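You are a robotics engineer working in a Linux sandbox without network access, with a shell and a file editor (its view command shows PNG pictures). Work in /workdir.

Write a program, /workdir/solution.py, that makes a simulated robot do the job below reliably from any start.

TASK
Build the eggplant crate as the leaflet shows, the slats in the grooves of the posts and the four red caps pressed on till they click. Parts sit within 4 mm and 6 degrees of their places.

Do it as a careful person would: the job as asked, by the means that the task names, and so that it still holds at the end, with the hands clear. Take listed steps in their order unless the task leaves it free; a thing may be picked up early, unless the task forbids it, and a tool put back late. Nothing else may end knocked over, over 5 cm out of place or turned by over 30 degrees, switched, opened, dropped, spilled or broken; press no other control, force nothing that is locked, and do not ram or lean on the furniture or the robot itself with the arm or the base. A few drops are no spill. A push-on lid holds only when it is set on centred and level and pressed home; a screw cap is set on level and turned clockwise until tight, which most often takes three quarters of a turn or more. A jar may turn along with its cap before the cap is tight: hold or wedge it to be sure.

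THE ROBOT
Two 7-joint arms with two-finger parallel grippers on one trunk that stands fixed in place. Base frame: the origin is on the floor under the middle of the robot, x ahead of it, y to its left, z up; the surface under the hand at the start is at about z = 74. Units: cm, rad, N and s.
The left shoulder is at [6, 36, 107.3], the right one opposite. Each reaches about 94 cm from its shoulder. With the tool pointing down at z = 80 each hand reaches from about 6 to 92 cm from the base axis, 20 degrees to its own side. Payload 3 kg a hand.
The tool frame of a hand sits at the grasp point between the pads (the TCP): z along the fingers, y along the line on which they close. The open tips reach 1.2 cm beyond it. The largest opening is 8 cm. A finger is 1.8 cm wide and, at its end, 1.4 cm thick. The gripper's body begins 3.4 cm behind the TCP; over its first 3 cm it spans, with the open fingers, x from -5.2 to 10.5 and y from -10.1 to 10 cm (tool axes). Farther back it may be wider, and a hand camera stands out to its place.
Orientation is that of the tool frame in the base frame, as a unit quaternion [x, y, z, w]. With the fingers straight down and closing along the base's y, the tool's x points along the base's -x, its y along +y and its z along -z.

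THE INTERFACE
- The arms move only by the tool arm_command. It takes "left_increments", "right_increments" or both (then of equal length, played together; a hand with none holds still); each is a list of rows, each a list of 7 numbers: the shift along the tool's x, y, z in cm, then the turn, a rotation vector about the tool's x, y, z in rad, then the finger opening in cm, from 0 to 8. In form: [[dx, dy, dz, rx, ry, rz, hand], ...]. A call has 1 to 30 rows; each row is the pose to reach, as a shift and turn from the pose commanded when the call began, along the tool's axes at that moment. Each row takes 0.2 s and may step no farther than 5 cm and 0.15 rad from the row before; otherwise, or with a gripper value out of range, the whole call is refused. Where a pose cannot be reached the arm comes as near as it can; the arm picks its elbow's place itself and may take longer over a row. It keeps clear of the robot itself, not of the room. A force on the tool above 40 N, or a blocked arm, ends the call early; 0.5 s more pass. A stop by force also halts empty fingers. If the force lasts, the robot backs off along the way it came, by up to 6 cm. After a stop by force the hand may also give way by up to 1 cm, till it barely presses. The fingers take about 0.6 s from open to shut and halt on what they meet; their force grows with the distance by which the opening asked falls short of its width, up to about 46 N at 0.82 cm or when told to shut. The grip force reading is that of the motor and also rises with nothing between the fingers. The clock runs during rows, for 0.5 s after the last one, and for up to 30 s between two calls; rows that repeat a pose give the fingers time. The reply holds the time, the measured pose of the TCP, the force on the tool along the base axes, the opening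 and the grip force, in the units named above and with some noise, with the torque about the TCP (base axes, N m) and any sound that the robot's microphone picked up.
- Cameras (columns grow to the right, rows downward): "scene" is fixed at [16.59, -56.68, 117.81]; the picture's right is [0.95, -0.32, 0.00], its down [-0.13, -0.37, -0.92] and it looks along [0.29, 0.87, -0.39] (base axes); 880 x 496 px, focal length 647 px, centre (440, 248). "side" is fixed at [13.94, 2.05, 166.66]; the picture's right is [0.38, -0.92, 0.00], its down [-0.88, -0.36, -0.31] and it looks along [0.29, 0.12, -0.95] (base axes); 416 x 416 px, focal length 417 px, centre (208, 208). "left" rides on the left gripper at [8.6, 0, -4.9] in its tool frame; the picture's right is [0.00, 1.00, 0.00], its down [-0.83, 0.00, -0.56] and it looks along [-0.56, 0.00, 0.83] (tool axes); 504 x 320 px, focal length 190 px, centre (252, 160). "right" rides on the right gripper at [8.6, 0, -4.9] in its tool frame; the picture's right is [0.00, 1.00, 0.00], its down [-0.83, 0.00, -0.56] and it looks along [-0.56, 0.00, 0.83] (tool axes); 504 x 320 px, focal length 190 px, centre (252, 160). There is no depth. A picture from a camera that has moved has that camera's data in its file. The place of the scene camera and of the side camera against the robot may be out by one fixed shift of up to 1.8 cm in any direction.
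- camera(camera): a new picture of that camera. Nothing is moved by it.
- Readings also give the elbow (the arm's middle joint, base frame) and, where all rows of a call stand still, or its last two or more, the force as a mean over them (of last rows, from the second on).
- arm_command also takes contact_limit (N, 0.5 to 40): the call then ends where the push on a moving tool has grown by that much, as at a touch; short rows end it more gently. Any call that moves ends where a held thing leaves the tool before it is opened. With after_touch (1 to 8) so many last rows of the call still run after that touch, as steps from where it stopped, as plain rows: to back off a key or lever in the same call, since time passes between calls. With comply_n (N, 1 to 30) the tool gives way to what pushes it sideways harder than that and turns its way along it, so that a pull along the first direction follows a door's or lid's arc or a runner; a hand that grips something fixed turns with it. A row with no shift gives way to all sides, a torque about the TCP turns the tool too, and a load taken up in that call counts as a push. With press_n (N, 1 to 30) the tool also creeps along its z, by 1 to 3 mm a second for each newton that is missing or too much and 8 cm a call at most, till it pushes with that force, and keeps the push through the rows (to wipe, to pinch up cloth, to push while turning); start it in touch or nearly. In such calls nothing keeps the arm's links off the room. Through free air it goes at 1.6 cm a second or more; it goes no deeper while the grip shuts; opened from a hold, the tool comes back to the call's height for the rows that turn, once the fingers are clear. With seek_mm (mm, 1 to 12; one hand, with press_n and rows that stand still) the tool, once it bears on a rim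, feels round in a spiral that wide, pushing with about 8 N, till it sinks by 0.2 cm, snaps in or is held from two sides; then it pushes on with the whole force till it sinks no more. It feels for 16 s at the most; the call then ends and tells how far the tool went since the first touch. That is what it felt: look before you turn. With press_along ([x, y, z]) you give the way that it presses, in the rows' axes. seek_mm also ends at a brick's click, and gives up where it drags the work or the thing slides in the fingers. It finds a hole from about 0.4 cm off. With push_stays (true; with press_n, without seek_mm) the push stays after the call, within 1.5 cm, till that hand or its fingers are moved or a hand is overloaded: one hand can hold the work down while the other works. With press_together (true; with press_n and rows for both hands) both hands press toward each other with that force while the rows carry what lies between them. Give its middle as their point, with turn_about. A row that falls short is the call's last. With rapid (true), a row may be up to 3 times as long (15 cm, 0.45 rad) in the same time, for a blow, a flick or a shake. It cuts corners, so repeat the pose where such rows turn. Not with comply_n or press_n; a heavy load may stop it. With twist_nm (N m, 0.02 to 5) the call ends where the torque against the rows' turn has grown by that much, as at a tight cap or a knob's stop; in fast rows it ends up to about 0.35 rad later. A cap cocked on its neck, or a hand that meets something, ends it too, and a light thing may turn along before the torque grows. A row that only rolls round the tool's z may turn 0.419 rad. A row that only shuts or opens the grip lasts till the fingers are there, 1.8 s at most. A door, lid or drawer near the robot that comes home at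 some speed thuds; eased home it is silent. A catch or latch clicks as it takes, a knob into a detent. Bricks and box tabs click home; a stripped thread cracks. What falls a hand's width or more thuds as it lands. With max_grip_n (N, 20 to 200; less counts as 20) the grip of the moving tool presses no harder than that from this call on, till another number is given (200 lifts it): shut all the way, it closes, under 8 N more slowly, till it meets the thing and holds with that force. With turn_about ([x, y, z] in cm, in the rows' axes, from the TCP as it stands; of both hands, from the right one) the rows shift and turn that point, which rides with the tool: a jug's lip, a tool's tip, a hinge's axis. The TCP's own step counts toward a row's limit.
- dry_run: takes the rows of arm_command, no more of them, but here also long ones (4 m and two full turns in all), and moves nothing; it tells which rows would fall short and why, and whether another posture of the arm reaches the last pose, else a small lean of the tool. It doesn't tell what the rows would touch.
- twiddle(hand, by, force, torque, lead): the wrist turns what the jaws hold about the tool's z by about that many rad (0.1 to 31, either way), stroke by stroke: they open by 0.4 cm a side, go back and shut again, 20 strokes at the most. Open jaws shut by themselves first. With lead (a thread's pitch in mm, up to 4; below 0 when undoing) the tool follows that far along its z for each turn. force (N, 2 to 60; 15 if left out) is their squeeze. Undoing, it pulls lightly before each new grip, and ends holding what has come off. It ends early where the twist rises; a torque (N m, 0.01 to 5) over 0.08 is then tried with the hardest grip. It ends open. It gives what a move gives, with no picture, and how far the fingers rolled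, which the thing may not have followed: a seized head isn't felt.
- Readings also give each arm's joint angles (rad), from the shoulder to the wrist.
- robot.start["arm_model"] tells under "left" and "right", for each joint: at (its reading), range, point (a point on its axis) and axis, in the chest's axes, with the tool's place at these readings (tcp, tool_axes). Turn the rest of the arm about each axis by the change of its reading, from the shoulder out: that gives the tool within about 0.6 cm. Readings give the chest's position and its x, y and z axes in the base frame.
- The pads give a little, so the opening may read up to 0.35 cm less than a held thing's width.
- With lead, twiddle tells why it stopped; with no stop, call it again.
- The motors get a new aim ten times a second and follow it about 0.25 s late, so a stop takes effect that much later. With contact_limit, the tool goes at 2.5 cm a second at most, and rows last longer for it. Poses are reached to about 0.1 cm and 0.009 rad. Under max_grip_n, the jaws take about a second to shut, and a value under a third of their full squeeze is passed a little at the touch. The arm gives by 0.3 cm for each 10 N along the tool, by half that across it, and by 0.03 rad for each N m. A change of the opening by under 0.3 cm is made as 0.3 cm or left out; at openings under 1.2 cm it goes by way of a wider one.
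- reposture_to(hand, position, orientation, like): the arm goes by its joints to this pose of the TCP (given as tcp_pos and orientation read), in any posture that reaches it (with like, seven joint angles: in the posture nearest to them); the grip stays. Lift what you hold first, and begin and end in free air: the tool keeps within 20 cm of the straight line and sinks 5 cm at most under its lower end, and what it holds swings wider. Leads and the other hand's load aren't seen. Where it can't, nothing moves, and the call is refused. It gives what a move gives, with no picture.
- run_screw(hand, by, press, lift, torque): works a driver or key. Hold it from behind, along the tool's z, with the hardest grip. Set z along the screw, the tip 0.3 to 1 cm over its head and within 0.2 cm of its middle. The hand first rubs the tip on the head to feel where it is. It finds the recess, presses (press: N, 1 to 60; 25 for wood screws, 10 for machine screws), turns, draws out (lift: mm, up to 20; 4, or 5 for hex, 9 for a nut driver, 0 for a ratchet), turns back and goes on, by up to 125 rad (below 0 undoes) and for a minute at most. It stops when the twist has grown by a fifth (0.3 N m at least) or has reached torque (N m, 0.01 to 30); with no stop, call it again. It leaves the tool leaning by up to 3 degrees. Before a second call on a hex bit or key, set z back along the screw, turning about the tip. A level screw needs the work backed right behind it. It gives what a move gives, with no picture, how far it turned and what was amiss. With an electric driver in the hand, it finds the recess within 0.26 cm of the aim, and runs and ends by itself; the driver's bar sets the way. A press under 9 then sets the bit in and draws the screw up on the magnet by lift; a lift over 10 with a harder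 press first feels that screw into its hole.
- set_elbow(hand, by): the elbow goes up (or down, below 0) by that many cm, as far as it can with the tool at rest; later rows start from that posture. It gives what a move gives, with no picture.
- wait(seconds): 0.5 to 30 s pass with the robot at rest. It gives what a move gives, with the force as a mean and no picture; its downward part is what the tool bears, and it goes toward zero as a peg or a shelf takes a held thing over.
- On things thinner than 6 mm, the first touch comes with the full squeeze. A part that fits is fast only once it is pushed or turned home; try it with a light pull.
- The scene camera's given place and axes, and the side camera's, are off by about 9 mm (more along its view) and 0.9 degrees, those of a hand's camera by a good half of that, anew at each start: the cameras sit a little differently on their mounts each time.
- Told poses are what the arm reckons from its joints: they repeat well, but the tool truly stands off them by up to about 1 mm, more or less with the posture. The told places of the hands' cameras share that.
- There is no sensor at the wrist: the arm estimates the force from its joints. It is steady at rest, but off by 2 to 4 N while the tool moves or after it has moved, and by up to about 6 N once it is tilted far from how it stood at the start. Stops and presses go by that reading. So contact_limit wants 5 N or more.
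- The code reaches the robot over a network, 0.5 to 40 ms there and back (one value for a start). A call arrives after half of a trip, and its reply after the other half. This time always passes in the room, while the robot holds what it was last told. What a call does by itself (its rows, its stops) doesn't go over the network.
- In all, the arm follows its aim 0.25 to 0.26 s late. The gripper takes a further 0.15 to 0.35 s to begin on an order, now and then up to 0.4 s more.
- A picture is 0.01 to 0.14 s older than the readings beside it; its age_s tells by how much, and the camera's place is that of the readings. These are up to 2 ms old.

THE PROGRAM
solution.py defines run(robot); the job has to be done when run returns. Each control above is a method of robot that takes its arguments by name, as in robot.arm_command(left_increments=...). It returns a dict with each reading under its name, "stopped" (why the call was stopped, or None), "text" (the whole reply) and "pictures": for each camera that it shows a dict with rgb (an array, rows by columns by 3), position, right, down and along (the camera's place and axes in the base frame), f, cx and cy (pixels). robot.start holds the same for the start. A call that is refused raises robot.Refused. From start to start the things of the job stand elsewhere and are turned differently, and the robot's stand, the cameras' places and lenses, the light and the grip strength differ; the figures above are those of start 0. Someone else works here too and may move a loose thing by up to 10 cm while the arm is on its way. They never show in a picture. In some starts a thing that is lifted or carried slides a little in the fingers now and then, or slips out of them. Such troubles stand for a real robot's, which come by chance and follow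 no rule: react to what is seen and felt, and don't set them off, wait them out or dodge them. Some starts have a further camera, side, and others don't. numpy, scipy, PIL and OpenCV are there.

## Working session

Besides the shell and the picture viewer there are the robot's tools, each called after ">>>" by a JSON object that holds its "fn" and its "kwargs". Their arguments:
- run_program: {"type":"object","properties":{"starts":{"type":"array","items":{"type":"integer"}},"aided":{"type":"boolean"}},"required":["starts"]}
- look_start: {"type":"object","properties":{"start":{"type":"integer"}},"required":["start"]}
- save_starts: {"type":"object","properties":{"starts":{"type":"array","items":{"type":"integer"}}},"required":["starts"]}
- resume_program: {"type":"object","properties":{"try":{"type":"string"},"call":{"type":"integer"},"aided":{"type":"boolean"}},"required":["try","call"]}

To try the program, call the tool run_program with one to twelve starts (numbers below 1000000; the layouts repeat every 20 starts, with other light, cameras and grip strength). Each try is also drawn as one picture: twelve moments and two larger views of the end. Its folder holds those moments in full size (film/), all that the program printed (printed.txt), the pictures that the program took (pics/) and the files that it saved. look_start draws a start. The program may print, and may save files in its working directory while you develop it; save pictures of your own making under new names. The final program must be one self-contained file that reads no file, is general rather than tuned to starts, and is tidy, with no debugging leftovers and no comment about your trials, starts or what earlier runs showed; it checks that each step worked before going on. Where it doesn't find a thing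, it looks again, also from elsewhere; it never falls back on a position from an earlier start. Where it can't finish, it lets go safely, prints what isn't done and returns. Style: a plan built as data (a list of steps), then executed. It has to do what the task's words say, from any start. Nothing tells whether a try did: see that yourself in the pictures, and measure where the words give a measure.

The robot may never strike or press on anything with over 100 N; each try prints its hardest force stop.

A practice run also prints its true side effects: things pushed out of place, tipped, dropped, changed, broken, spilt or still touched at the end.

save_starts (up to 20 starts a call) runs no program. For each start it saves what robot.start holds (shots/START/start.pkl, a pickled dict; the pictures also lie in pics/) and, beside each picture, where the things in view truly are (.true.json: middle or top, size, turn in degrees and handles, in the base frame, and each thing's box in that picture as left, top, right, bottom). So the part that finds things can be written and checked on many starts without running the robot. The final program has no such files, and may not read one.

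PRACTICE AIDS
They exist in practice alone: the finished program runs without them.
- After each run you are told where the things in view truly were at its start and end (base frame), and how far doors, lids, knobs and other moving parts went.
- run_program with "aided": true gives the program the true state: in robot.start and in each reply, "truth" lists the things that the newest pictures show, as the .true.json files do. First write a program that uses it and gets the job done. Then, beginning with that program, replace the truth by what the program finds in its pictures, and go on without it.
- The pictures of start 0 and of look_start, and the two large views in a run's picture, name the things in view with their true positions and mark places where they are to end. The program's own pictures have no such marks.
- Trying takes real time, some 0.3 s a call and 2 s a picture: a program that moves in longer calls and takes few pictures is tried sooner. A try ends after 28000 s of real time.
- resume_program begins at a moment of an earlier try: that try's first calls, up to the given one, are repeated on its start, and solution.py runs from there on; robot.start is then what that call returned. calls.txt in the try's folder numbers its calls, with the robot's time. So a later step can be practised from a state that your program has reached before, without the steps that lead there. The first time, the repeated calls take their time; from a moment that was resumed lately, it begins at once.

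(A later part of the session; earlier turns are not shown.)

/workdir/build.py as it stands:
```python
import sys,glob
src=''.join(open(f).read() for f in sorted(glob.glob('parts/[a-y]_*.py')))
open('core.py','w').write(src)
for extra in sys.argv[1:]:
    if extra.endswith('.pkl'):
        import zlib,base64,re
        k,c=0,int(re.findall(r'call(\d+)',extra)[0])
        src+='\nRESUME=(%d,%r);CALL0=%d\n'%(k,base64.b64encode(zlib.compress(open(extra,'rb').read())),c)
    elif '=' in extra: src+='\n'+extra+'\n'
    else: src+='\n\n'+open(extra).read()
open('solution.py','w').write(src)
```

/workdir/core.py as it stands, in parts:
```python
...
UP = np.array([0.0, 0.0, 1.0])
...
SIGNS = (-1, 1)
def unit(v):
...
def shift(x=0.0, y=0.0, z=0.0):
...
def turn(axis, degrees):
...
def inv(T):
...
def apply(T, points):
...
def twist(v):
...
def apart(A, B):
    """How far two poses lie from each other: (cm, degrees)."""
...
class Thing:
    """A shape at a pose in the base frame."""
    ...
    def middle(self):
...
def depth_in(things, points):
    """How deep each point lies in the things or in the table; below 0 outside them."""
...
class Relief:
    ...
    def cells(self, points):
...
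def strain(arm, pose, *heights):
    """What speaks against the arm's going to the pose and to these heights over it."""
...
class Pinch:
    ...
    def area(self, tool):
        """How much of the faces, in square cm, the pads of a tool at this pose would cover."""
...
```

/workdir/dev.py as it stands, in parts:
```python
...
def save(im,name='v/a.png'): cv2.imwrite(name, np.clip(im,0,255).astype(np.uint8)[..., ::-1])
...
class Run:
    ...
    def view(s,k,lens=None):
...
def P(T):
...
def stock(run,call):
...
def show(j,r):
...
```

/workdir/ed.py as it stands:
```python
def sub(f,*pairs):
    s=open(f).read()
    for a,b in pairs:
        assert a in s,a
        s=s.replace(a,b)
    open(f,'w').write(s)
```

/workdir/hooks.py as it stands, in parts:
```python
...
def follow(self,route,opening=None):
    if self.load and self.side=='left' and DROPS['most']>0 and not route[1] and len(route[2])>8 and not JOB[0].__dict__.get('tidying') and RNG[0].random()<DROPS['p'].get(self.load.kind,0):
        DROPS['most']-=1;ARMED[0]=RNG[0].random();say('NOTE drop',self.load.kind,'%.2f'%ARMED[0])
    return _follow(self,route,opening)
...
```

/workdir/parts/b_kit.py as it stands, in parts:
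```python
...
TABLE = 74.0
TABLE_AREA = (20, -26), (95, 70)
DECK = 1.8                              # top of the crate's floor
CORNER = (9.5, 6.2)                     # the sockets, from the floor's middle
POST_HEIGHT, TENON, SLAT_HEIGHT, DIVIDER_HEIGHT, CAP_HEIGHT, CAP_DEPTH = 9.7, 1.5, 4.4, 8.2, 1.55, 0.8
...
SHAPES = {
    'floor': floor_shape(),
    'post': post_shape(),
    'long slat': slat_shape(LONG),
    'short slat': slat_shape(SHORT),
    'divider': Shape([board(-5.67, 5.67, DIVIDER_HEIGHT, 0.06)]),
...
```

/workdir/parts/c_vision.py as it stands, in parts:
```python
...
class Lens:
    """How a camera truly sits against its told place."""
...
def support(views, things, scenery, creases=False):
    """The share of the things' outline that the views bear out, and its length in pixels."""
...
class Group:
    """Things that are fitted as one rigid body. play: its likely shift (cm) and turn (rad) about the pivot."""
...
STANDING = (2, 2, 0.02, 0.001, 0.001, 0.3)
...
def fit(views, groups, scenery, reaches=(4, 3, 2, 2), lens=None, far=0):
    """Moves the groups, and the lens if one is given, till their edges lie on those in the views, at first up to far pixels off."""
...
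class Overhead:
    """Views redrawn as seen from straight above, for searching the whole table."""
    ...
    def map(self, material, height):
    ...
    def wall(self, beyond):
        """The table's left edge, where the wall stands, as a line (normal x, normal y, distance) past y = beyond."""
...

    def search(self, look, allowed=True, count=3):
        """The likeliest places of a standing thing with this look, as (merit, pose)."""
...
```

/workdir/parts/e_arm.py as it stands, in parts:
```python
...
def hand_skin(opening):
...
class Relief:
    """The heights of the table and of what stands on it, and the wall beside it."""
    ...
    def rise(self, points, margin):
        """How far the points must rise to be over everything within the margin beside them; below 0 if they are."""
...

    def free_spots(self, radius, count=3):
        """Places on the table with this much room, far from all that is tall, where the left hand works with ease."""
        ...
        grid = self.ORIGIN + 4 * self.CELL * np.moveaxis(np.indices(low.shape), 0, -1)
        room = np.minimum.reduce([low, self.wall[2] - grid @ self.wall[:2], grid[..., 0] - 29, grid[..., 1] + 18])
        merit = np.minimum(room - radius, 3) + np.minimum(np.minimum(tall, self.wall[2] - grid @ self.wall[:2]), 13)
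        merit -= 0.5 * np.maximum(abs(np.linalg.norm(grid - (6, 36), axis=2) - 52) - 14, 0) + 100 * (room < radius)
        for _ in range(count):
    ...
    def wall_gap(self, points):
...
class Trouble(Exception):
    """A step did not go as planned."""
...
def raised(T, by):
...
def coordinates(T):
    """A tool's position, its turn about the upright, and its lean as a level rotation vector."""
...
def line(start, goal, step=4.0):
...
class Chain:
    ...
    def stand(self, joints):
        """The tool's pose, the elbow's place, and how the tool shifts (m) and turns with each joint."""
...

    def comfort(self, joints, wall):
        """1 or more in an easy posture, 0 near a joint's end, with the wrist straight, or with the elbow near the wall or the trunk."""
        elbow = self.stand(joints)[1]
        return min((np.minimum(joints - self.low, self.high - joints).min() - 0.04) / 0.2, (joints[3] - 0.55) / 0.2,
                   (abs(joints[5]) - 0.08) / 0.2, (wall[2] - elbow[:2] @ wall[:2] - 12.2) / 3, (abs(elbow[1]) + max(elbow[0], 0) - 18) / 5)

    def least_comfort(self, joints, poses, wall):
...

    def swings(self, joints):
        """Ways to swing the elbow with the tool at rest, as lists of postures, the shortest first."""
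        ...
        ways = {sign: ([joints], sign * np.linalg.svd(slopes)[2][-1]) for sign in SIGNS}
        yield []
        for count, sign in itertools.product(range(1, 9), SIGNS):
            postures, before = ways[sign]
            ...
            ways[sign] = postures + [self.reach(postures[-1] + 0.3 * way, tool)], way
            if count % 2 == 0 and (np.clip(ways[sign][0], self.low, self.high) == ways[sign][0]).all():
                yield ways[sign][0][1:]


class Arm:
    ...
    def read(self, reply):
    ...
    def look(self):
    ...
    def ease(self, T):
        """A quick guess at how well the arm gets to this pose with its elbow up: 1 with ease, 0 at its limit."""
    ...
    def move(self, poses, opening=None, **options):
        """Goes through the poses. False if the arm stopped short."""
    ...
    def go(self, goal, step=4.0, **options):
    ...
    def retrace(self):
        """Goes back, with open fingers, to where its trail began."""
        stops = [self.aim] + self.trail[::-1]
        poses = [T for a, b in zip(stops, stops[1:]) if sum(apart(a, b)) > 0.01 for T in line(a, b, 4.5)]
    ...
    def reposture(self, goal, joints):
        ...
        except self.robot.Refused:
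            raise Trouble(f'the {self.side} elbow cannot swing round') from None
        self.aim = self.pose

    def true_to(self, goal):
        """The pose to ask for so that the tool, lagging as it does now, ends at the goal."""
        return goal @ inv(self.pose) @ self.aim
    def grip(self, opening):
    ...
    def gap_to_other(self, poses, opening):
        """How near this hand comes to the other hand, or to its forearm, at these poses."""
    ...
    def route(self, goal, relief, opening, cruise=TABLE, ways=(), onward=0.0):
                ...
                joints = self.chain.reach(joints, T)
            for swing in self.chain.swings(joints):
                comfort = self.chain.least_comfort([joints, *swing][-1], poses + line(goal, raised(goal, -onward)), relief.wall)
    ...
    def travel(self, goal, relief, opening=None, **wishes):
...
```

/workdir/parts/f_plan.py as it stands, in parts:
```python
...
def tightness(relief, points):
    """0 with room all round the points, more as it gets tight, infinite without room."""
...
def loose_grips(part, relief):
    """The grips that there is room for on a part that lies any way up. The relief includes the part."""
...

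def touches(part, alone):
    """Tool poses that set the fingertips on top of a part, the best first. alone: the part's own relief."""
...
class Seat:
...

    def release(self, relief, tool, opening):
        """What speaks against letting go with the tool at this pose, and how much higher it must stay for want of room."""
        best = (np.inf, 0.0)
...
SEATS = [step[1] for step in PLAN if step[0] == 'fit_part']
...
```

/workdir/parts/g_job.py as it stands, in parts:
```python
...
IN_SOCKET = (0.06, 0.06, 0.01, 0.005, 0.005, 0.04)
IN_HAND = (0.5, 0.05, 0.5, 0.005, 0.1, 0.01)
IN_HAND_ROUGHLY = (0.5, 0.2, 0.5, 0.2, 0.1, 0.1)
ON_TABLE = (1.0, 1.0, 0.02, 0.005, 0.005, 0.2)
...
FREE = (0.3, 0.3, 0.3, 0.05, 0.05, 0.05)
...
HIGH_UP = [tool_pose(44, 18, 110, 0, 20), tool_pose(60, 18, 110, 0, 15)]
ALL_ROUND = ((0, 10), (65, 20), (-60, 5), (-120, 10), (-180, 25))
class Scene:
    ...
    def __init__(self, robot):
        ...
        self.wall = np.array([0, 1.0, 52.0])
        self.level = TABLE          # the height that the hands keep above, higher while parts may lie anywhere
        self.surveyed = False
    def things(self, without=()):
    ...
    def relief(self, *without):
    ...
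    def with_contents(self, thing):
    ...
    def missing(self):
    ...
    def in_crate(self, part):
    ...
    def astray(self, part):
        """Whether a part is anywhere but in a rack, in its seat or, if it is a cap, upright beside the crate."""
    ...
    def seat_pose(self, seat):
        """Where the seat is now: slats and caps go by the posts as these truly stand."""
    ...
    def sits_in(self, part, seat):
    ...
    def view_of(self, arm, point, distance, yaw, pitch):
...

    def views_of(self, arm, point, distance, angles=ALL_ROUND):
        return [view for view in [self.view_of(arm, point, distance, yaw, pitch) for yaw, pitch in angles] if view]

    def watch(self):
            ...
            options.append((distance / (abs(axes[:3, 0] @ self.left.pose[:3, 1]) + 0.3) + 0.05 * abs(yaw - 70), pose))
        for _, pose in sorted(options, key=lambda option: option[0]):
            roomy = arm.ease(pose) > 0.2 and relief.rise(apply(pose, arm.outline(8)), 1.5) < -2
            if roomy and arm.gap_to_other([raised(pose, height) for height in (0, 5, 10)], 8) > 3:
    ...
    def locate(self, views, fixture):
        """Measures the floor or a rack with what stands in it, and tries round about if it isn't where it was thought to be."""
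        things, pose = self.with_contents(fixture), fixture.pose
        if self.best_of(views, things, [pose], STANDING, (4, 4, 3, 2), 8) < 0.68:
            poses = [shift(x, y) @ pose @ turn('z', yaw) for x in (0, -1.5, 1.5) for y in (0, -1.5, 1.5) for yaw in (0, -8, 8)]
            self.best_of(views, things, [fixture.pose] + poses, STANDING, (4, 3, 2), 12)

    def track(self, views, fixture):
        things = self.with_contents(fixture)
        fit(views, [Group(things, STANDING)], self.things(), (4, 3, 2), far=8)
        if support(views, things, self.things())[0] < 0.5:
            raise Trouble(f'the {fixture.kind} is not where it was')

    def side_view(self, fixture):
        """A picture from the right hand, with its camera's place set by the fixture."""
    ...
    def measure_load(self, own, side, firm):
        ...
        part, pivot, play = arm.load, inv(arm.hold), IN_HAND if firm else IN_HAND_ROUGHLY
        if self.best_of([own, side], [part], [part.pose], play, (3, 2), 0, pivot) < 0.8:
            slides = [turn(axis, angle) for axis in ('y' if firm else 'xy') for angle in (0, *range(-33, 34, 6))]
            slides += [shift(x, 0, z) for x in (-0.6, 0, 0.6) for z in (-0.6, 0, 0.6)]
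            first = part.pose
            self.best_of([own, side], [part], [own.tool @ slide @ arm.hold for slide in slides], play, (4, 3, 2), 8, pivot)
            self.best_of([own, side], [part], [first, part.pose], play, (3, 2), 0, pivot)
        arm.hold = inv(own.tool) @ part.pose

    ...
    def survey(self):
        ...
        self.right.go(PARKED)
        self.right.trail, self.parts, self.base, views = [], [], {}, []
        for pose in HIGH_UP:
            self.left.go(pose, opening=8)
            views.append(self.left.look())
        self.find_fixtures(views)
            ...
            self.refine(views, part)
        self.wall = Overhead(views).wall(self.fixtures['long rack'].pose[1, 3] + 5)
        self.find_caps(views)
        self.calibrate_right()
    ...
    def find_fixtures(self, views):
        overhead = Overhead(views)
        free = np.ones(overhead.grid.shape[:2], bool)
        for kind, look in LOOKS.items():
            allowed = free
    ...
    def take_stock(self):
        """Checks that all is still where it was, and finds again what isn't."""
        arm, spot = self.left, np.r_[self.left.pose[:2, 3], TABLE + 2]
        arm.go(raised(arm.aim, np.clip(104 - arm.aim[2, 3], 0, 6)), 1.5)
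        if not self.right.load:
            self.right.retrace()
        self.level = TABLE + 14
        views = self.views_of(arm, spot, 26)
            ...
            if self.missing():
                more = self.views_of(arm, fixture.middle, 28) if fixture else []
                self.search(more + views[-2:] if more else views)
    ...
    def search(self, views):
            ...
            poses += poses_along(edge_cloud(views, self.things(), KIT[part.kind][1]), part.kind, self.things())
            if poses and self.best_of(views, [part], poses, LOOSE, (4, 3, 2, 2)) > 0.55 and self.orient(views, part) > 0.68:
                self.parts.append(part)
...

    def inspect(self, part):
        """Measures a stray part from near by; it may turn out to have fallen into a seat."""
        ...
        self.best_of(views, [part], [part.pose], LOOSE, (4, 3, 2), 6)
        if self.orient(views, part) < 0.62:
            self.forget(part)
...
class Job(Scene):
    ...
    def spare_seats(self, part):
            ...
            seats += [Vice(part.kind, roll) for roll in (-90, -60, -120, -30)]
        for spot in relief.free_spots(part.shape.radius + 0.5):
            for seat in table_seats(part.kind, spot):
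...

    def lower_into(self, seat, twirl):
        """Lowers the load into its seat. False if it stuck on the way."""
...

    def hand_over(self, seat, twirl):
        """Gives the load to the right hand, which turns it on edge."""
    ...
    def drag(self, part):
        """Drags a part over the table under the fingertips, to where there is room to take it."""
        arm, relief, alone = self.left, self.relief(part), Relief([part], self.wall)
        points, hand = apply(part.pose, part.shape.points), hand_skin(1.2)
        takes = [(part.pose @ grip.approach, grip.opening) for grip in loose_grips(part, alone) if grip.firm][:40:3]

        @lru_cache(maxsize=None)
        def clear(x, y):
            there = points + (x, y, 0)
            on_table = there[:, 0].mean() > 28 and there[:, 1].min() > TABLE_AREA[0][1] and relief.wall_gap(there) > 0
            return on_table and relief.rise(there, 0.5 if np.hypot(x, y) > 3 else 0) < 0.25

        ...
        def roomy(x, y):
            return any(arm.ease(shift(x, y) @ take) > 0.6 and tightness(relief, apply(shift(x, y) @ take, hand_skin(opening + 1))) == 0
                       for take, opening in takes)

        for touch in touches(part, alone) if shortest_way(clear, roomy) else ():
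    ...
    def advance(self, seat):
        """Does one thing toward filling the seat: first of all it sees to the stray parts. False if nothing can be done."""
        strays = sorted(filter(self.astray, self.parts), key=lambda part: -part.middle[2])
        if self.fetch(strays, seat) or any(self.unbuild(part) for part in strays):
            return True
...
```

View /workdir/v/a.png

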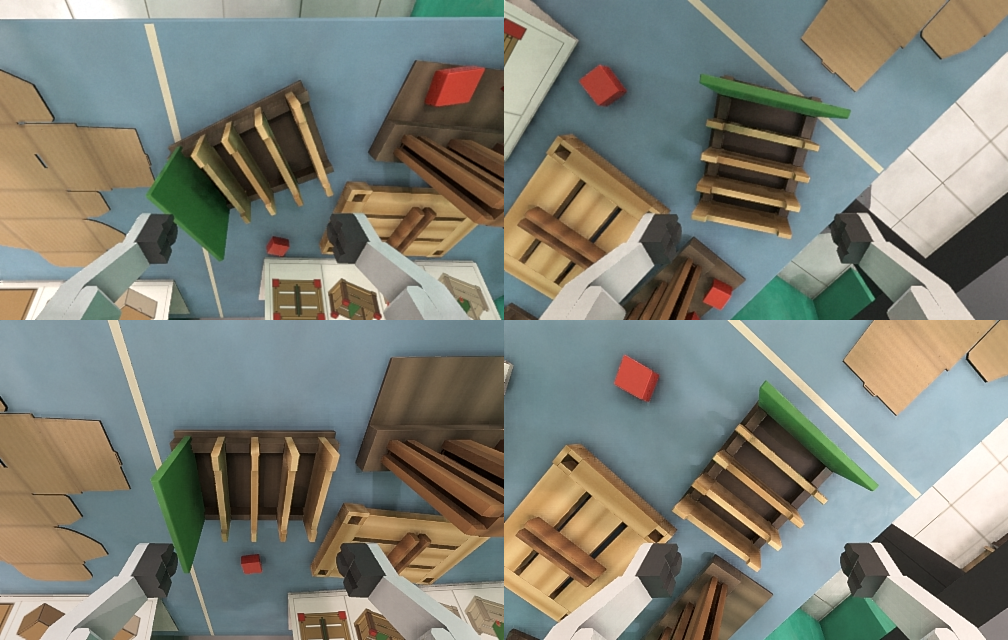

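```bash
cd /workdir && python - <<'EOF'
from ed import sub
sub('parts/b_kit.py',
("TABLE_AREA = (20, -26), (95, 70)\n","TABLE_AREA = (20, -26), (95, 70)\nWORK_WIDTH = 73.0                       # from the wall to just past the tape line\n"))
sub('parts/c_vision.py',
("""    def search(self, look, allowed=True, count=3):""","""    def near_edge(self):
        \"\"\"The x at which the table begins.\"\"\"
        share = self.map('table', 0)[abs(self.grid[:, 0, 1] - 20) < 30].mean(0)
        return self.grid[0, (np.roll(share, -3) - share)[:-3].argmax() + 3, 0]

    def search(self, look, allowed=True, count=3):"""))
sub('parts/e_arm.py',
("def free_spots(self, radius, count=3):","def free_spots(self, radius, edge, count=3):"),
("""        room = np.minimum.reduce([low, self.wall[2] - grid @ self.wall[:2], grid[..., 0] - 29, grid[..., 1] + 18])
        merit = np.minimum(room - radius, 3) + np.minimum(np.minimum(tall, self.wall[2] - grid @ self.wall[:2]), 13)
""","""        to_wall = self.wall[2] - grid @ self.wall[:2]
        room = np.minimum.reduce([low, to_wall, WORK_WIDTH - to_wall, grid[..., 0] - edge])
        merit = np.minimum(room - radius, 3) + np.minimum(np.minimum(tall, to_wall), 13)
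"""),
("""    def comfort(self, joints, wall):
        \"\"\"1 or more in an easy posture, 0 near a joint's end, with the wrist straight, or with the elbow near the wall or the trunk.\"\"\"
        elbow = self.stand(joints)[1]
        return min((np.minimum(joints - self.low, self.high - joints).min() - 0.04) / 0.2, (joints[3] - 0.55) / 0.2,
                   (abs(joints[5]) - 0.08) / 0.2, (wall[2] - elbow[:2] @ wall[:2] - 12.2) / 3, (abs(elbow[1]) + max(elbow[0], 0) - 18) / 5)
""","""    def elbow_room(self, joints, wall):
        \"\"\"1 or more with the elbow well clear of the wall and the trunk, 0 near either.\"\"\"
        elbow = self.stand(joints)[1]
        return min((wall[2] - elbow[:2] @ wall[:2] - 12.2) / 3, (abs(elbow[1]) + max(elbow[0], 0) - 18) / 5)

    def comfort(self, joints, wall):
        \"\"\"1 or more in an easy posture, 0 near a joint's end, with the wrist straight, or without room for the elbow.\"\"\"
        return min((np.minimum(joints - self.low, self.high - joints).min() - 0.04) / 0.2, (joints[3] - 0.55) / 0.2,
                   (abs(joints[5]) - 0.08) / 0.2, self.elbow_room(joints, wall))
"""),
("""    def swings(self, joints):""","""    def swings(self, joints, wall):"""),
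("""        yield []
""","""        least = min(self.elbow_room(joints, wall), 0.2)
        yield []
"""),
("""            if count % 2 == 0 and (np.clip(ways[sign][0], self.low, self.high) == ways[sign][0]).all():
                yield ways[sign][0][1:]
""","""            postures = ways[sign][0][1:]
            within = (np.clip(postures, self.low, self.high) == postures).all()
            if count % 2 == 0 and within and min(self.elbow_room(posture, wall) for posture in postures) >= least:
                yield postures
"""),
("self.chain.swings(joints):","self.chain.swings(joints, relief.wall):"),
("""            raise Trouble(f'the {self.side} elbow cannot swing round') from None
        self.aim = self.pose
""","""            raise Trouble(f'the {self.side} elbow cannot swing round') from None
        self.aim = self.pose
        if self.reply['stopped']:
            raise Trouble(f'the {self.side} elbow stopped on its way')
"""))
sub('parts/f_plan.py',
("""def touches(part, alone):""","""def lying(part):
    \"\"\"The part as it would lie flat on the bare table.\"\"\"
    axes = part.pose[:3, {'post': [0, 1], 'cap': [0, 1, 2]}.get(part.kind, [1])].T
    axis = max([*axes, *-axes], key=lambda axis: axis[2])
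    pose = twist(np.r_[part.middle, unit(np.cross(axis, UP)) * np.arccos(min(axis[2], 1))]) @ shift(*-part.middle) @ part.pose
    return Thing(part.kind, shift(z=TABLE - apply(pose, part.shape.corners)[:, 2].min()) @ pose)


def touches(part, alone):"""),
("""    def release(self, relief, tool, opening):
        \"\"\"What speaks against letting""","""    def ways_in(self, pose, tool):
        \"\"\"Ways for the tool, from just over the seat at this pose till the part is caught in it; tool: its pose at the very end.

        A slat goes between the posts one end first, and leans on that post while the other end follows.\"\"\"
        if len(self.posts) < 2:
            return [[raised(tool, self.entry + 0.25), raised(tool, max(self.entry - 0.6, 0))]]
        tilt = np.degrees(0.9 / np.ptp(SHAPES[self.kind].corners[:, 0]))
        stops = (-0.2, 0.75, tilt), (-0.2, 0, tilt), (0.2, 0, tilt), (0.2, -0.9, tilt), (0, -1.4, 0)
        return [[pose @ shift(end * x, 0, self.entry + z) @ turn('y', end * angle) @ inv(pose) @ tool for x, z, angle in stops] for end in SIGNS]

    def release(self, relief, tool, opening):
        \"\"\"What speaks against letting"""))
s=open('parts/g_job.py').read()
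a=s.index("    def lower_into(self, seat, twirl):");b=s.index("    def hand_over(self, seat, twirl):")
s=s[:a]+'''    def line_up(self, seat, twirl):
        """Brings the load over its seat and measures both, once more if it has turned in the fingers. Gives the tool's goal."""
        arm, base = self.left, self.fixtures[seat.base or 'floor']
        for _ in range(3):
            hold = arm.hold
            over = raised(self.seat_pose(seat) @ twirl @ inv(hold), seat.entry + 1.2)
            ways = self.ways_round(arm.aim, over) if seat.kind != 'post' else ()
            arm.travel(over, self.relief(), ways=ways, onward=seat.entry + 1.2 - seat.may_fall)
            self.watch()
            own = arm.look()
            if seat.base:
                self.track([own], base)
            side = self.side_view(base) if seat.base else self.right.look()
            if seat.posts:
                fit([own, side], [Group([self.seated[name]], IN_SOCKET) for name in seat.posts], self.things(), (2, 2))
            self.measure_load(own, side, self.firm)
            if apart(hold, arm.hold)[1] < 6:
                return self.seat_pose(seat) @ twirl @ inv(arm.hold)
            self.right.retrace()
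        raise Trouble(f'the {seat.kind} does not stay put in the fingers')

    def lower_into(self, seat, twirl):
        """Lowers the load into its seat. False if it stuck on the way, and has been lifted off again."""
        arm, put = self.left, self.line_up(seat, twirl)
        cost, height = seat.release(self.relief(), put, arm.width + 1.2)
        if cost == np.inf and seat in SEATS:
            raise Trouble(f'the hand has no room to set the {seat.kind} in')
        way = max(seat.ways_in(self.seat_pose(seat), put), key=lambda way: (arm.ease(way[0]), arm.gap_to_other(way[:1], 0)))
        way = [raised(T, max(put[2, 3] + height - T[2, 3], 0)) for T in way]
        arm.go(arm.true_to(way[0]), 0.5)
        *way, goal = (arm.true_to(T) for T in [*way, raised(put, height)])
        poses = line(arm.aim, way[0]) + [T for a, b in zip(way, way[1:]) for T in line(a, b, 0.15)] + line(way[-1], goal, 0.5)
        arm.move(poses, contact_limit=9)

        def stuck():
            return seat.base and arm.pose[2, 3] - goal[2, 3] > (0.55 if seat.kind == 'cap' else 0.4)

        if stuck() and seat.kind in ('post', 'cap'):
            arm.move([arm.aim], press_n=12, seek_mm=3, press_along=arm.downward)
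        if not stuck():
            return True
        arm.go(raised(way[0], 4), 0.5)
        self.measure_load(arm.look(), self.side_view(self.fixtures[seat.base]), self.firm)
        self.right.retrace()
        return False

    def press_home(self):
        """Presses the held cap down till it clicks."""
        arm, start = self.left, self.left.aim
        if not arm.heard:
            arm.move([start] * 10, press_n=30, press_along=arm.downward)
        if not arm.heard:
            arm.go(start, 0.2)
            arm.go(raised(start, -1.4), 0.05, contact_limit=35)
        return bool(arm.heard)

    def set_in(self, seat, twirl):
        """Puts the load in the seat, and checks that it stays there."""
        arm, part = self.left, self.left.load
        if not any(self.lower_into(seat, twirl) for _ in range(3)):
            raise Trouble(f'the {seat.kind} does not go in')
        if seat.kind == 'cap' and seat.base and not self.press_home():
            raise Trouble('the cap did not click')
        self.let_go()
        part.pose = self.seat_pose(seat) @ twirl
        if not seat.base:
            self.take_stock()
            return
        views = [arm.look()]
        self.track(views, self.fixtures[seat.base])
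        views.append(self.side_view(self.fixtures[seat.base]))
        if self.best_of(views, [part], [self.seat_pose(seat) @ twirl], FREE) < 0.6 or (seat in SEATS and not self.sits_in(part, seat)):
            raise Trouble(f'the {seat.kind} does not sit right')
        self.note_seated(views, part, seat)

'''+s[b:]
open('parts/g_job.py','w').write(s)
sub('parts/g_job.py',
("IN_HAND = (0.5, 0.05, 0.5, 0.005, 0.1, 0.01)\n","AS_GRIPPED = (0.5, 0.05, 0.5, 0.005, 0.012, 0.01)\nIN_HAND = (0.5, 0.05, 0.5, 0.005, 0.1, 0.01)\n"),
("if self.best_of([own, side], [part], [part.pose], play, (3, 2), 0, pivot) < 0.8:","if self.best_of([own, side], [part], [part.pose], AS_GRIPPED if firm else play, (3, 2), 0, pivot) < 0.8:"),
("""            first = part.pose
            self.best_of([own, side], [part], [own.tool @ slide @ arm.hold for slide in slides], play, (4, 3, 2), 8, pivot)
            self.best_of([own, side], [part], [first, part.pose], play, (3, 2), 0, pivot)
""","""            first = part.pose
            self.best_of([own, side], [part], [own.tool @ slide @ arm.hold for slide in slides], play, (4, 3, 2), 8, pivot)
            self.best_of([own, side], [part], [first, part.pose], AS_GRIPPED if firm else play, (3, 2), 0, pivot)
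"""),
("""        self.level = TABLE          #""","""        self.edge = 45.0            # the x at which the table begins
        self.asides = itertools.cycle((0, -1, 1))       # a look that is repeated is taken from elsewhere
        self.level = TABLE          #"""),
("""        self.right.trail, self.parts, self.base, views = [], [], {}, []
        for pose in HIGH_UP:
            self.left.go(pose, opening=8)
""","""        self.right.trail, self.parts, self.base, views, aside = [], [], {}, [], next(self.asides)
        for pose in HIGH_UP:
            self.left.go(shift(y=7 * aside) @ pose, opening=8)
"""),
("""        self.wall = Overhead(views).wall(self.fixtures['long rack'].pose[1, 3] + 5)
        self.find_caps""","""        overhead = Overhead(views)
        self.wall, self.edge = overhead.wall(self.fixtures['long rack'].pose[1, 3] + 5), overhead.near_edge()
        self.find_caps"""),
("""    def views_of(self, arm, point, distance, angles=ALL_ROUND):
        return [view for view in [self.view_of(arm, point, distance, yaw, pitch) for yaw, pitch in angles] if view]
""","""    def views_of(self, arm, point, distance, angles=ALL_ROUND, aside=0):
        return [view for view in [self.view_of(arm, point, distance, yaw + 20 * aside, pitch) for yaw, pitch in angles] if view]
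"""),
("""        arm, spot = self.left, np.r_[self.left.pose[:2, 3], TABLE + 2]
""","""        arm, spot, aside = self.left, np.r_[self.left.pose[:2, 3], TABLE + 2], next(self.asides) if self.missing() else 0
"""),
("more = self.views_of(arm, fixture.middle, 28) if fixture else []","more = self.views_of(arm, fixture.middle, 28, aside=aside) if fixture else []"),
("""self.orient(views, part) > 0.68:""","""self.orient(views, part) > 0.68 and self.lies_free(part):"""),
("""        if self.orient(views, part) < 0.62:""","""        if self.orient(views, part) < 0.62 or not self.lies_free(part):"""),
("""    def inspect(self, part):""","""    def lies_free(self, part):
        return depth_in(self.things([part]), apply(part.pose, part.shape.points)).max() < 0.4

    def inspect(self, part):"""),
("relief.free_spots(part.shape.radius + 0.5)","relief.free_spots(part.shape.radius + 0.5, self.edge)"),
("""        arm, relief, alone = self.left, self.relief(part), Relief([part], self.wall)
        points, hand = apply(part.pose, part.shape.points), hand_skin(1.2)
        takes = [(part.pose @ grip.approach, grip.opening) for grip in loose_grips(part, alone) if grip.firm][:40:3]
""","""        arm, relief, alone, flat = self.left, self.relief(part), Relief([part], self.wall), lying(part)
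        points, hand = apply(part.pose, part.shape.points), hand_skin(1.2)
        takes = [(flat.pose @ grip.approach, grip.opening) for grip in loose_grips(flat, Relief([flat], self.wall)) if grip.firm][:40:3]
"""),
("""            on_table = there[:, 0].mean() > 28 and there[:, 1].min() > TABLE_AREA[0][1] and relief.wall_gap(there) > 0
""","""            on_table = there[:, 0].mean() > self.edge + 3 and 0 < relief.wall_gap(there) < WORK_WIDTH
"""),
("""            return any(arm.ease(shift(x, y) @ take) > 0.6 and tightness(relief, apply(shift(x, y) @ take, hand_skin(opening + 1))) == 0
                       for take, opening in takes)
""","""            return relief.rise(apply(shift(x, y) @ flat.pose, flat.shape.points), 0.5) < 0.1 and any(
                arm.ease(shift(x, y) @ take) > 0.6 and tightness(relief, apply(shift(x, y) @ take, hand_skin(opening + 1))) == 0
                for take, opening in takes)
"""),
("""        strays = sorted(filter(self.astray, self.parts), key=lambda part: -part.middle[2])
""","""        strays = [part for part in self.parts if self.astray(part) and (part.kind != 'cap' or seat.kind == 'cap' or self.in_crate(part))]
        strays.sort(key=lambda part: -part.middle[2])
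"""),
("""        fit(views, [Group(things, STANDING)], self.things(), (4, 3, 2), far=8)
        if support(views, things, self.things())[0] < 0.5:
""","""        fit(views, [Group(things, STANDING)], self.things(), (4, 3, 2), far=8)
        if support(views, things, self.things())[0] < 0.5:
            self.locate(views, fixture)
        if support(views, things, self.things())[0] < 0.5:
"""),
("""        things, pose = self.with_contents(fixture), fixture.pose
        if self.best_of(views, things, [pose], STANDING, (4, 4, 3, 2), 8) < 0.68:
            poses = [shift(x, y) @ pose @ turn('z', yaw) for x in (0, -1.5, 1.5) for y in (0, -1.5, 1.5) for yaw in (0, -8, 8)]
            self.best_of(views, things, [fixture.pose] + poses, STANDING, (4, 3, 2), 12)
""","""        things, pose = self.with_contents(fixture), fixture.pose
        share = self.best_of(views, things, [pose], STANDING, (4, 4, 3, 2), 8)
        for enough, steps in ((0.68, (0, -1.5, 1.5)), (0.45, range(-9, 10, 3))):
            if share < enough:
                poses = [shift(x, y) @ pose @ turn('z', yaw) for x in steps for y in steps for yaw in (0, -8, 8)]
                share = self.best_of(views, things, [fixture.pose] + poses, STANDING, (4, 3, 2), 12)
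"""))
EOF
python build.py && cat > t40.py <<'EOF'
from dev import *
import sys
for d in ('018_start18','018_start45','018_start7','018_start51','018_start41','018_start14','018_start46','018_start49','018_start17','018_start19','018_start48','018_start50'):
    r=Run(d);left=[k for k in r.calls if r.tape[k-1][1]['camera']=='left'];fr=[k for k in r.calls if k not in left][0]
    L=Lens();L.error=r.snaps[[k for k in left if k>fr][0]]['lens'];views=[r.view(k,L) for k in left if k<fr]
    print(d,Overhead(views).near_edge(),end='; ')
EOF
python t40.py; ls runs/018_start51/*.pkl | head -40
```

```text
018_start18 39.75; 018_start45 29.75; 018_start7 24.75; 018_start51 44.75; 018_start41 24.75; 018_start14 39.75; 018_start46 25.0; 018_start49 40.0; 018_start17 35.0; 018_start19 34.75; 018_start48 44.75; 018_start50 24.75; runs/018_start51/snaps.pkl
runs/018_start51/state_00_call0.pkl
runs/018_start51/state_01_call42.pkl
runs/018_start51/state_02_call60.pkl
runs/018_start51/state_03_call79.pkl
runs/018_start51/state_04_call98.pkl
runs/018_start51/state_05_call117.pkl
runs/018_start51/state_06_call143.pkl
runs/018_start51/state_07_call205.pkl
runs/018_start51/state_08_call228.pkl
runs/018_start51/state_09_call248.pkl
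runs/018_start51/state_10_call267.pkl
runs/018_start51/state_19_call535.pkl
runs/018_start51/stock_call187.pkl
runs/018_start51/stock_call303.pkl
runs/018_start51/stock_call337.pkl
runs/018_start51/stock_call371.pkl
runs/018_start51/stock_call402.pkl
runs/018_start51/stock_call436.pkl
runs/018_start51/stock_call470.pkl
runs/018_start51/stock_call504.pkl
runs/018_start51/stock_call535.pkl
runs/018_start51/tape.pkl
```

```bash
cd /workdir && python - <<'EOF'
from ed import sub
sub('parts/e_arm.py',
("""        \"\"\"Goes back, with open fingers, to where its trail began.\"\"\"
""","""        \"\"\"Goes back, with open fingers, to where its trail began, unless it holds something.\"\"\"
        if self.load:
            return
"""))
sub('parts/g_job.py',
("""        if not self.right.load:
            self.right.retrace()
""","""        self.right.retrace()
"""),
("""        for _, pose in sorted(options, key=lambda option: option[0]):
            roomy""","""        for _, pose in sorted(options, key=lambda option: option[0]) if not arm.load else ():
            roomy"""))
EOF
python build.py && cat > t41.py <<'EOF'
from dev import *
import sys
j=stock(sys.argv[1],int(sys.argv[2]));j.edge=float(sys.argv[3])
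class Stop(Exception): pass
def travel(goal,*a,**k): print('travel',np.round(coordinates(goal),1)); raise Stop
j.left.travel=travel
for p in j.parts:
    if j.astray(p):
        print(p.kind,P(p.pose));t=time.time()
        print(show(j,j.choose([p],j.spare_seats(p),True)),'%.1f'%(time.time()-t))
        try: print(j.drag(p))
        except Stop: 
            tb=sys.exc_info()[2].tb_next;print([T[:2,3].tolist() for T in tb.tb_frame.f_locals['way']])
        print('%.1f'%(time.time()-t))
EOF
python t41.py 018_start51 187 44.75 2>&1 | tail
```

```text
long slat (68.30 33.93 74.25|-156.9 0.1 55.1)
NONE 2.3
False
2.8
```

```bash
cd /workdir && cat > plan_view.py <<'EOF'
from dev import *
def plan_view(j,extra=(),area=(25,95,-25,66),scale=8):
    rel=j.relief();h=rel.heights-TABLE
    c0=rel.cells(np.array([[area[0],area[2]],[area[1],area[3]]]))
    h=h[c0[0,0]:c0[1,0],c0[0,1]:c0[1,1]]
    im=cv2.applyColorMap((np.sqrt(h/12).clip(0,1)*255).astype(np.uint8),cv2.COLORMAP_VIRIDIS)[...,::-1].copy()
    def px(p): c=rel.cells(np.atleast_2d(p))-c0[0];return c[:,::-1].astype(np.int32)
    for p in j.parts:
        if j.astray(p): cv2.polylines(im,[cv2.convexHull(px(apply(p.pose,p.shape.corners)))],True,(255,0,0),1)
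    for pts in extra: cv2.polylines(im,[cv2.convexHull(px(pts))],True,(255,255,255),1)
    cv2.line(im,tuple(px([[area[0],j.wall[2]]])[0].tolist()),tuple(px([[area[1],j.wall[2]]])[0].tolist()),(255,255,255),1)
    e=getattr(j,'edge',25);cv2.line(im,tuple(px([[e,area[2]]])[0].tolist()),tuple(px([[e,area[3]]])[0].tolist()),(255,255,255),1)
    return im[::-1,::-1]
if __name__=='__main__':
    import sys
    j=stock(sys.argv[1],int(sys.argv[2]));save(plan_view(j))
EOF
python plan_view.py 018_start51 187
```

```text
(no output)
```

View /workdir/v/a.png

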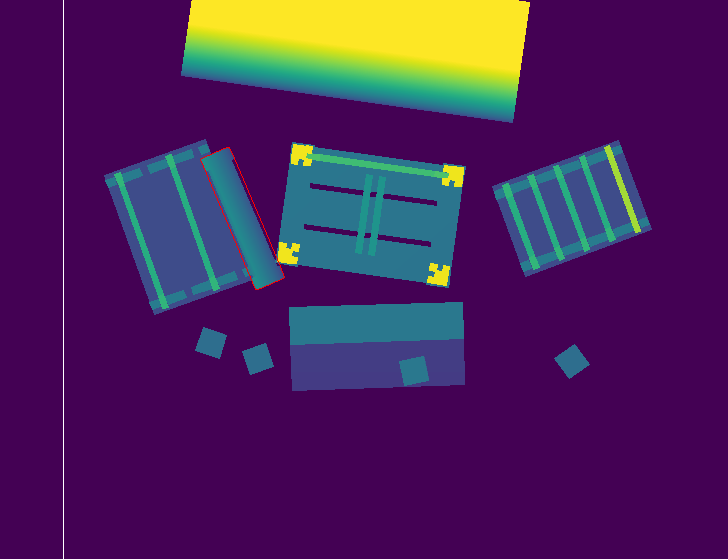

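```bash
cd /workdir && cat > t42.py <<'EOF'
from dev import *
import sys
j=stock(sys.argv[1],int(sys.argv[2]));j.edge=float(sys.argv[3])
p=[p for p in j.parts if j.astray(p)][0]
posts=[q for q in j.seated.values()]
for name,wo in (('all',[]),('no crate',posts),('no rack slats',j.with_contents(j.fixtures['long rack'])[1:]),('no rack',j.with_contents(j.fixtures['long rack']))):
    G=loose_grips(p,j.relief(*wo));print(name,len(G))
    ok=[(g,strain(j.left,p.pose@g.approach,7,14)) for g in G]
    print('  reachable',sum(s<np.inf for g,s in ok))
    for g,s in sorted(ok,key=lambda o:o[0].cost+min(o[1],50))[:4]: print('    %.1f %.1f'%(g.cost,s),g.width,g.firm,g.opening,np.round(coordinates(p.pose@g.approach)).tolist(),tightness(j.relief(p,*wo),apply(p.pose@g.approach,hand_skin(g.opening))))
print([(s.name,s.cost) for s in j.spare_seats(p)][:40:3])
EOF
python t42.py 018_start51 187 44.75 2>&1 | tail -30
```

```text
all 0
  reachable 0
no crate 0
  reachable 0
no rack slats 0
  reachable 0
no rack 5
  reachable 4
    9.4 2.2 3.4 False 4.7 [73.0, 38.0, 76.0, -149.0, -16.0, 26.0] 0
    9.4 2.2 3.4 False 4.7 [73.0, 38.0, 76.0, 31.0, -16.0, 26.0] 0
    9.1 2.6 3.4 False 4.7 [73.0, 38.0, 76.0, -157.0, -12.0, 28.0] 3
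    9.3 2.6 3.4 False 4.7 [73.0, 38.0, 76.0, 23.0, -12.0, 28.0] 3
[('rack', 2), ('right hand', 3), ('table', 10), ('table', 10), ('table', 10), ('table', 10), ('table', 25), ('table', 25), ('table', 25), ('table', 25), ('table', 10), ('table', 10), ('table', 10), ('table', 10)]
```

```bash
cd /workdir && cat > slips.py <<'EOF'
import glob,pickle,re,sys,numpy as np
for d in sorted(glob.glob('runs/0*')):
    if int(d[5:8])<int(sys.argv[1]): continue
    try: start,tape=pickle.load(open(d+'/tape.pkl','rb'))
    except Exception as e: continue
    t0=None;p0=None;n=0
    for k,(name,kw,r) in enumerate(tape):
        if name!='arm_command' or 'left_increments' not in kw: continue
        if kw['left_increments'][0][6]==0 and p0 is None: t0,p0,w=r['clock'],np.array(r['left_tcp_pos']),r['left_grip_width'];n+=1
        if 'left the tool' in r['text'] and 'INJECTED' not in r['text'] and p0 is not None:
            p=np.array(r['left_tcp_pos']);print(d[5:],'#%d'%(k+1),'grasp',n,'w',w,'after %.1fs'%(r['clock']-t0),'moved',(p-p0).round(1),re.search(r'row \d+',r['text']).group(0),len(kw['left_increments']))
        if kw['left_increments'][0][6]>0: p0=None
EOF
python slips.py 12 2>&1 | head -40
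```

```text
012_start9 #40 grasp 2 w 2.4 after 5.0s moved [24.7 16.1  3.8] row 13 15
014_start1 #218 grasp 13 w 0.7 after 3.2s moved [ 0.1  0.1 12.2] row 4 20
014_start11 #36 grasp 1 w 2.41 after 3.1s moved [-0.1  0.  10.8] row 3 22
014_start12 #214 grasp 12 w 0.7 after 2.9s moved [-0.1 -0.  12.2] row 4 14
014_start5 #235 grasp 14 w 0.7 after 6.9s moved [ 1.8 22.  12.2] row 20 20
017_start14 #454 grasp 17 w 3.04 after 3.5s moved [0.3 4.6 7.7] row 6 28
017_start14 #535 grasp 20 w 3.04 after 3.7s moved [ 4.2  2.1 10.8] row 7 21
018_start14 #352 grasp 16 w 3.04 after 3.7s moved [0.3 6.4 8.4] row 7 28
018_start51 #156 grasp 6 w 0.69 after 3.7s moved [-0.3 -1.7  8.2] row 6 24
```

```bash
cd /workdir && sed -i 's/ARMED\[0\]=RNG\[0\].random();/ARMED[0]=RNG[0].random()**1.5;/' hooks.py && python build.py hooks.py "DROPS.update(p={'post':0.08,'short slat':0.2,'long slat':0.2},most=1,salt=1)" && python -c "import solution"
```

```text
(no output)
```

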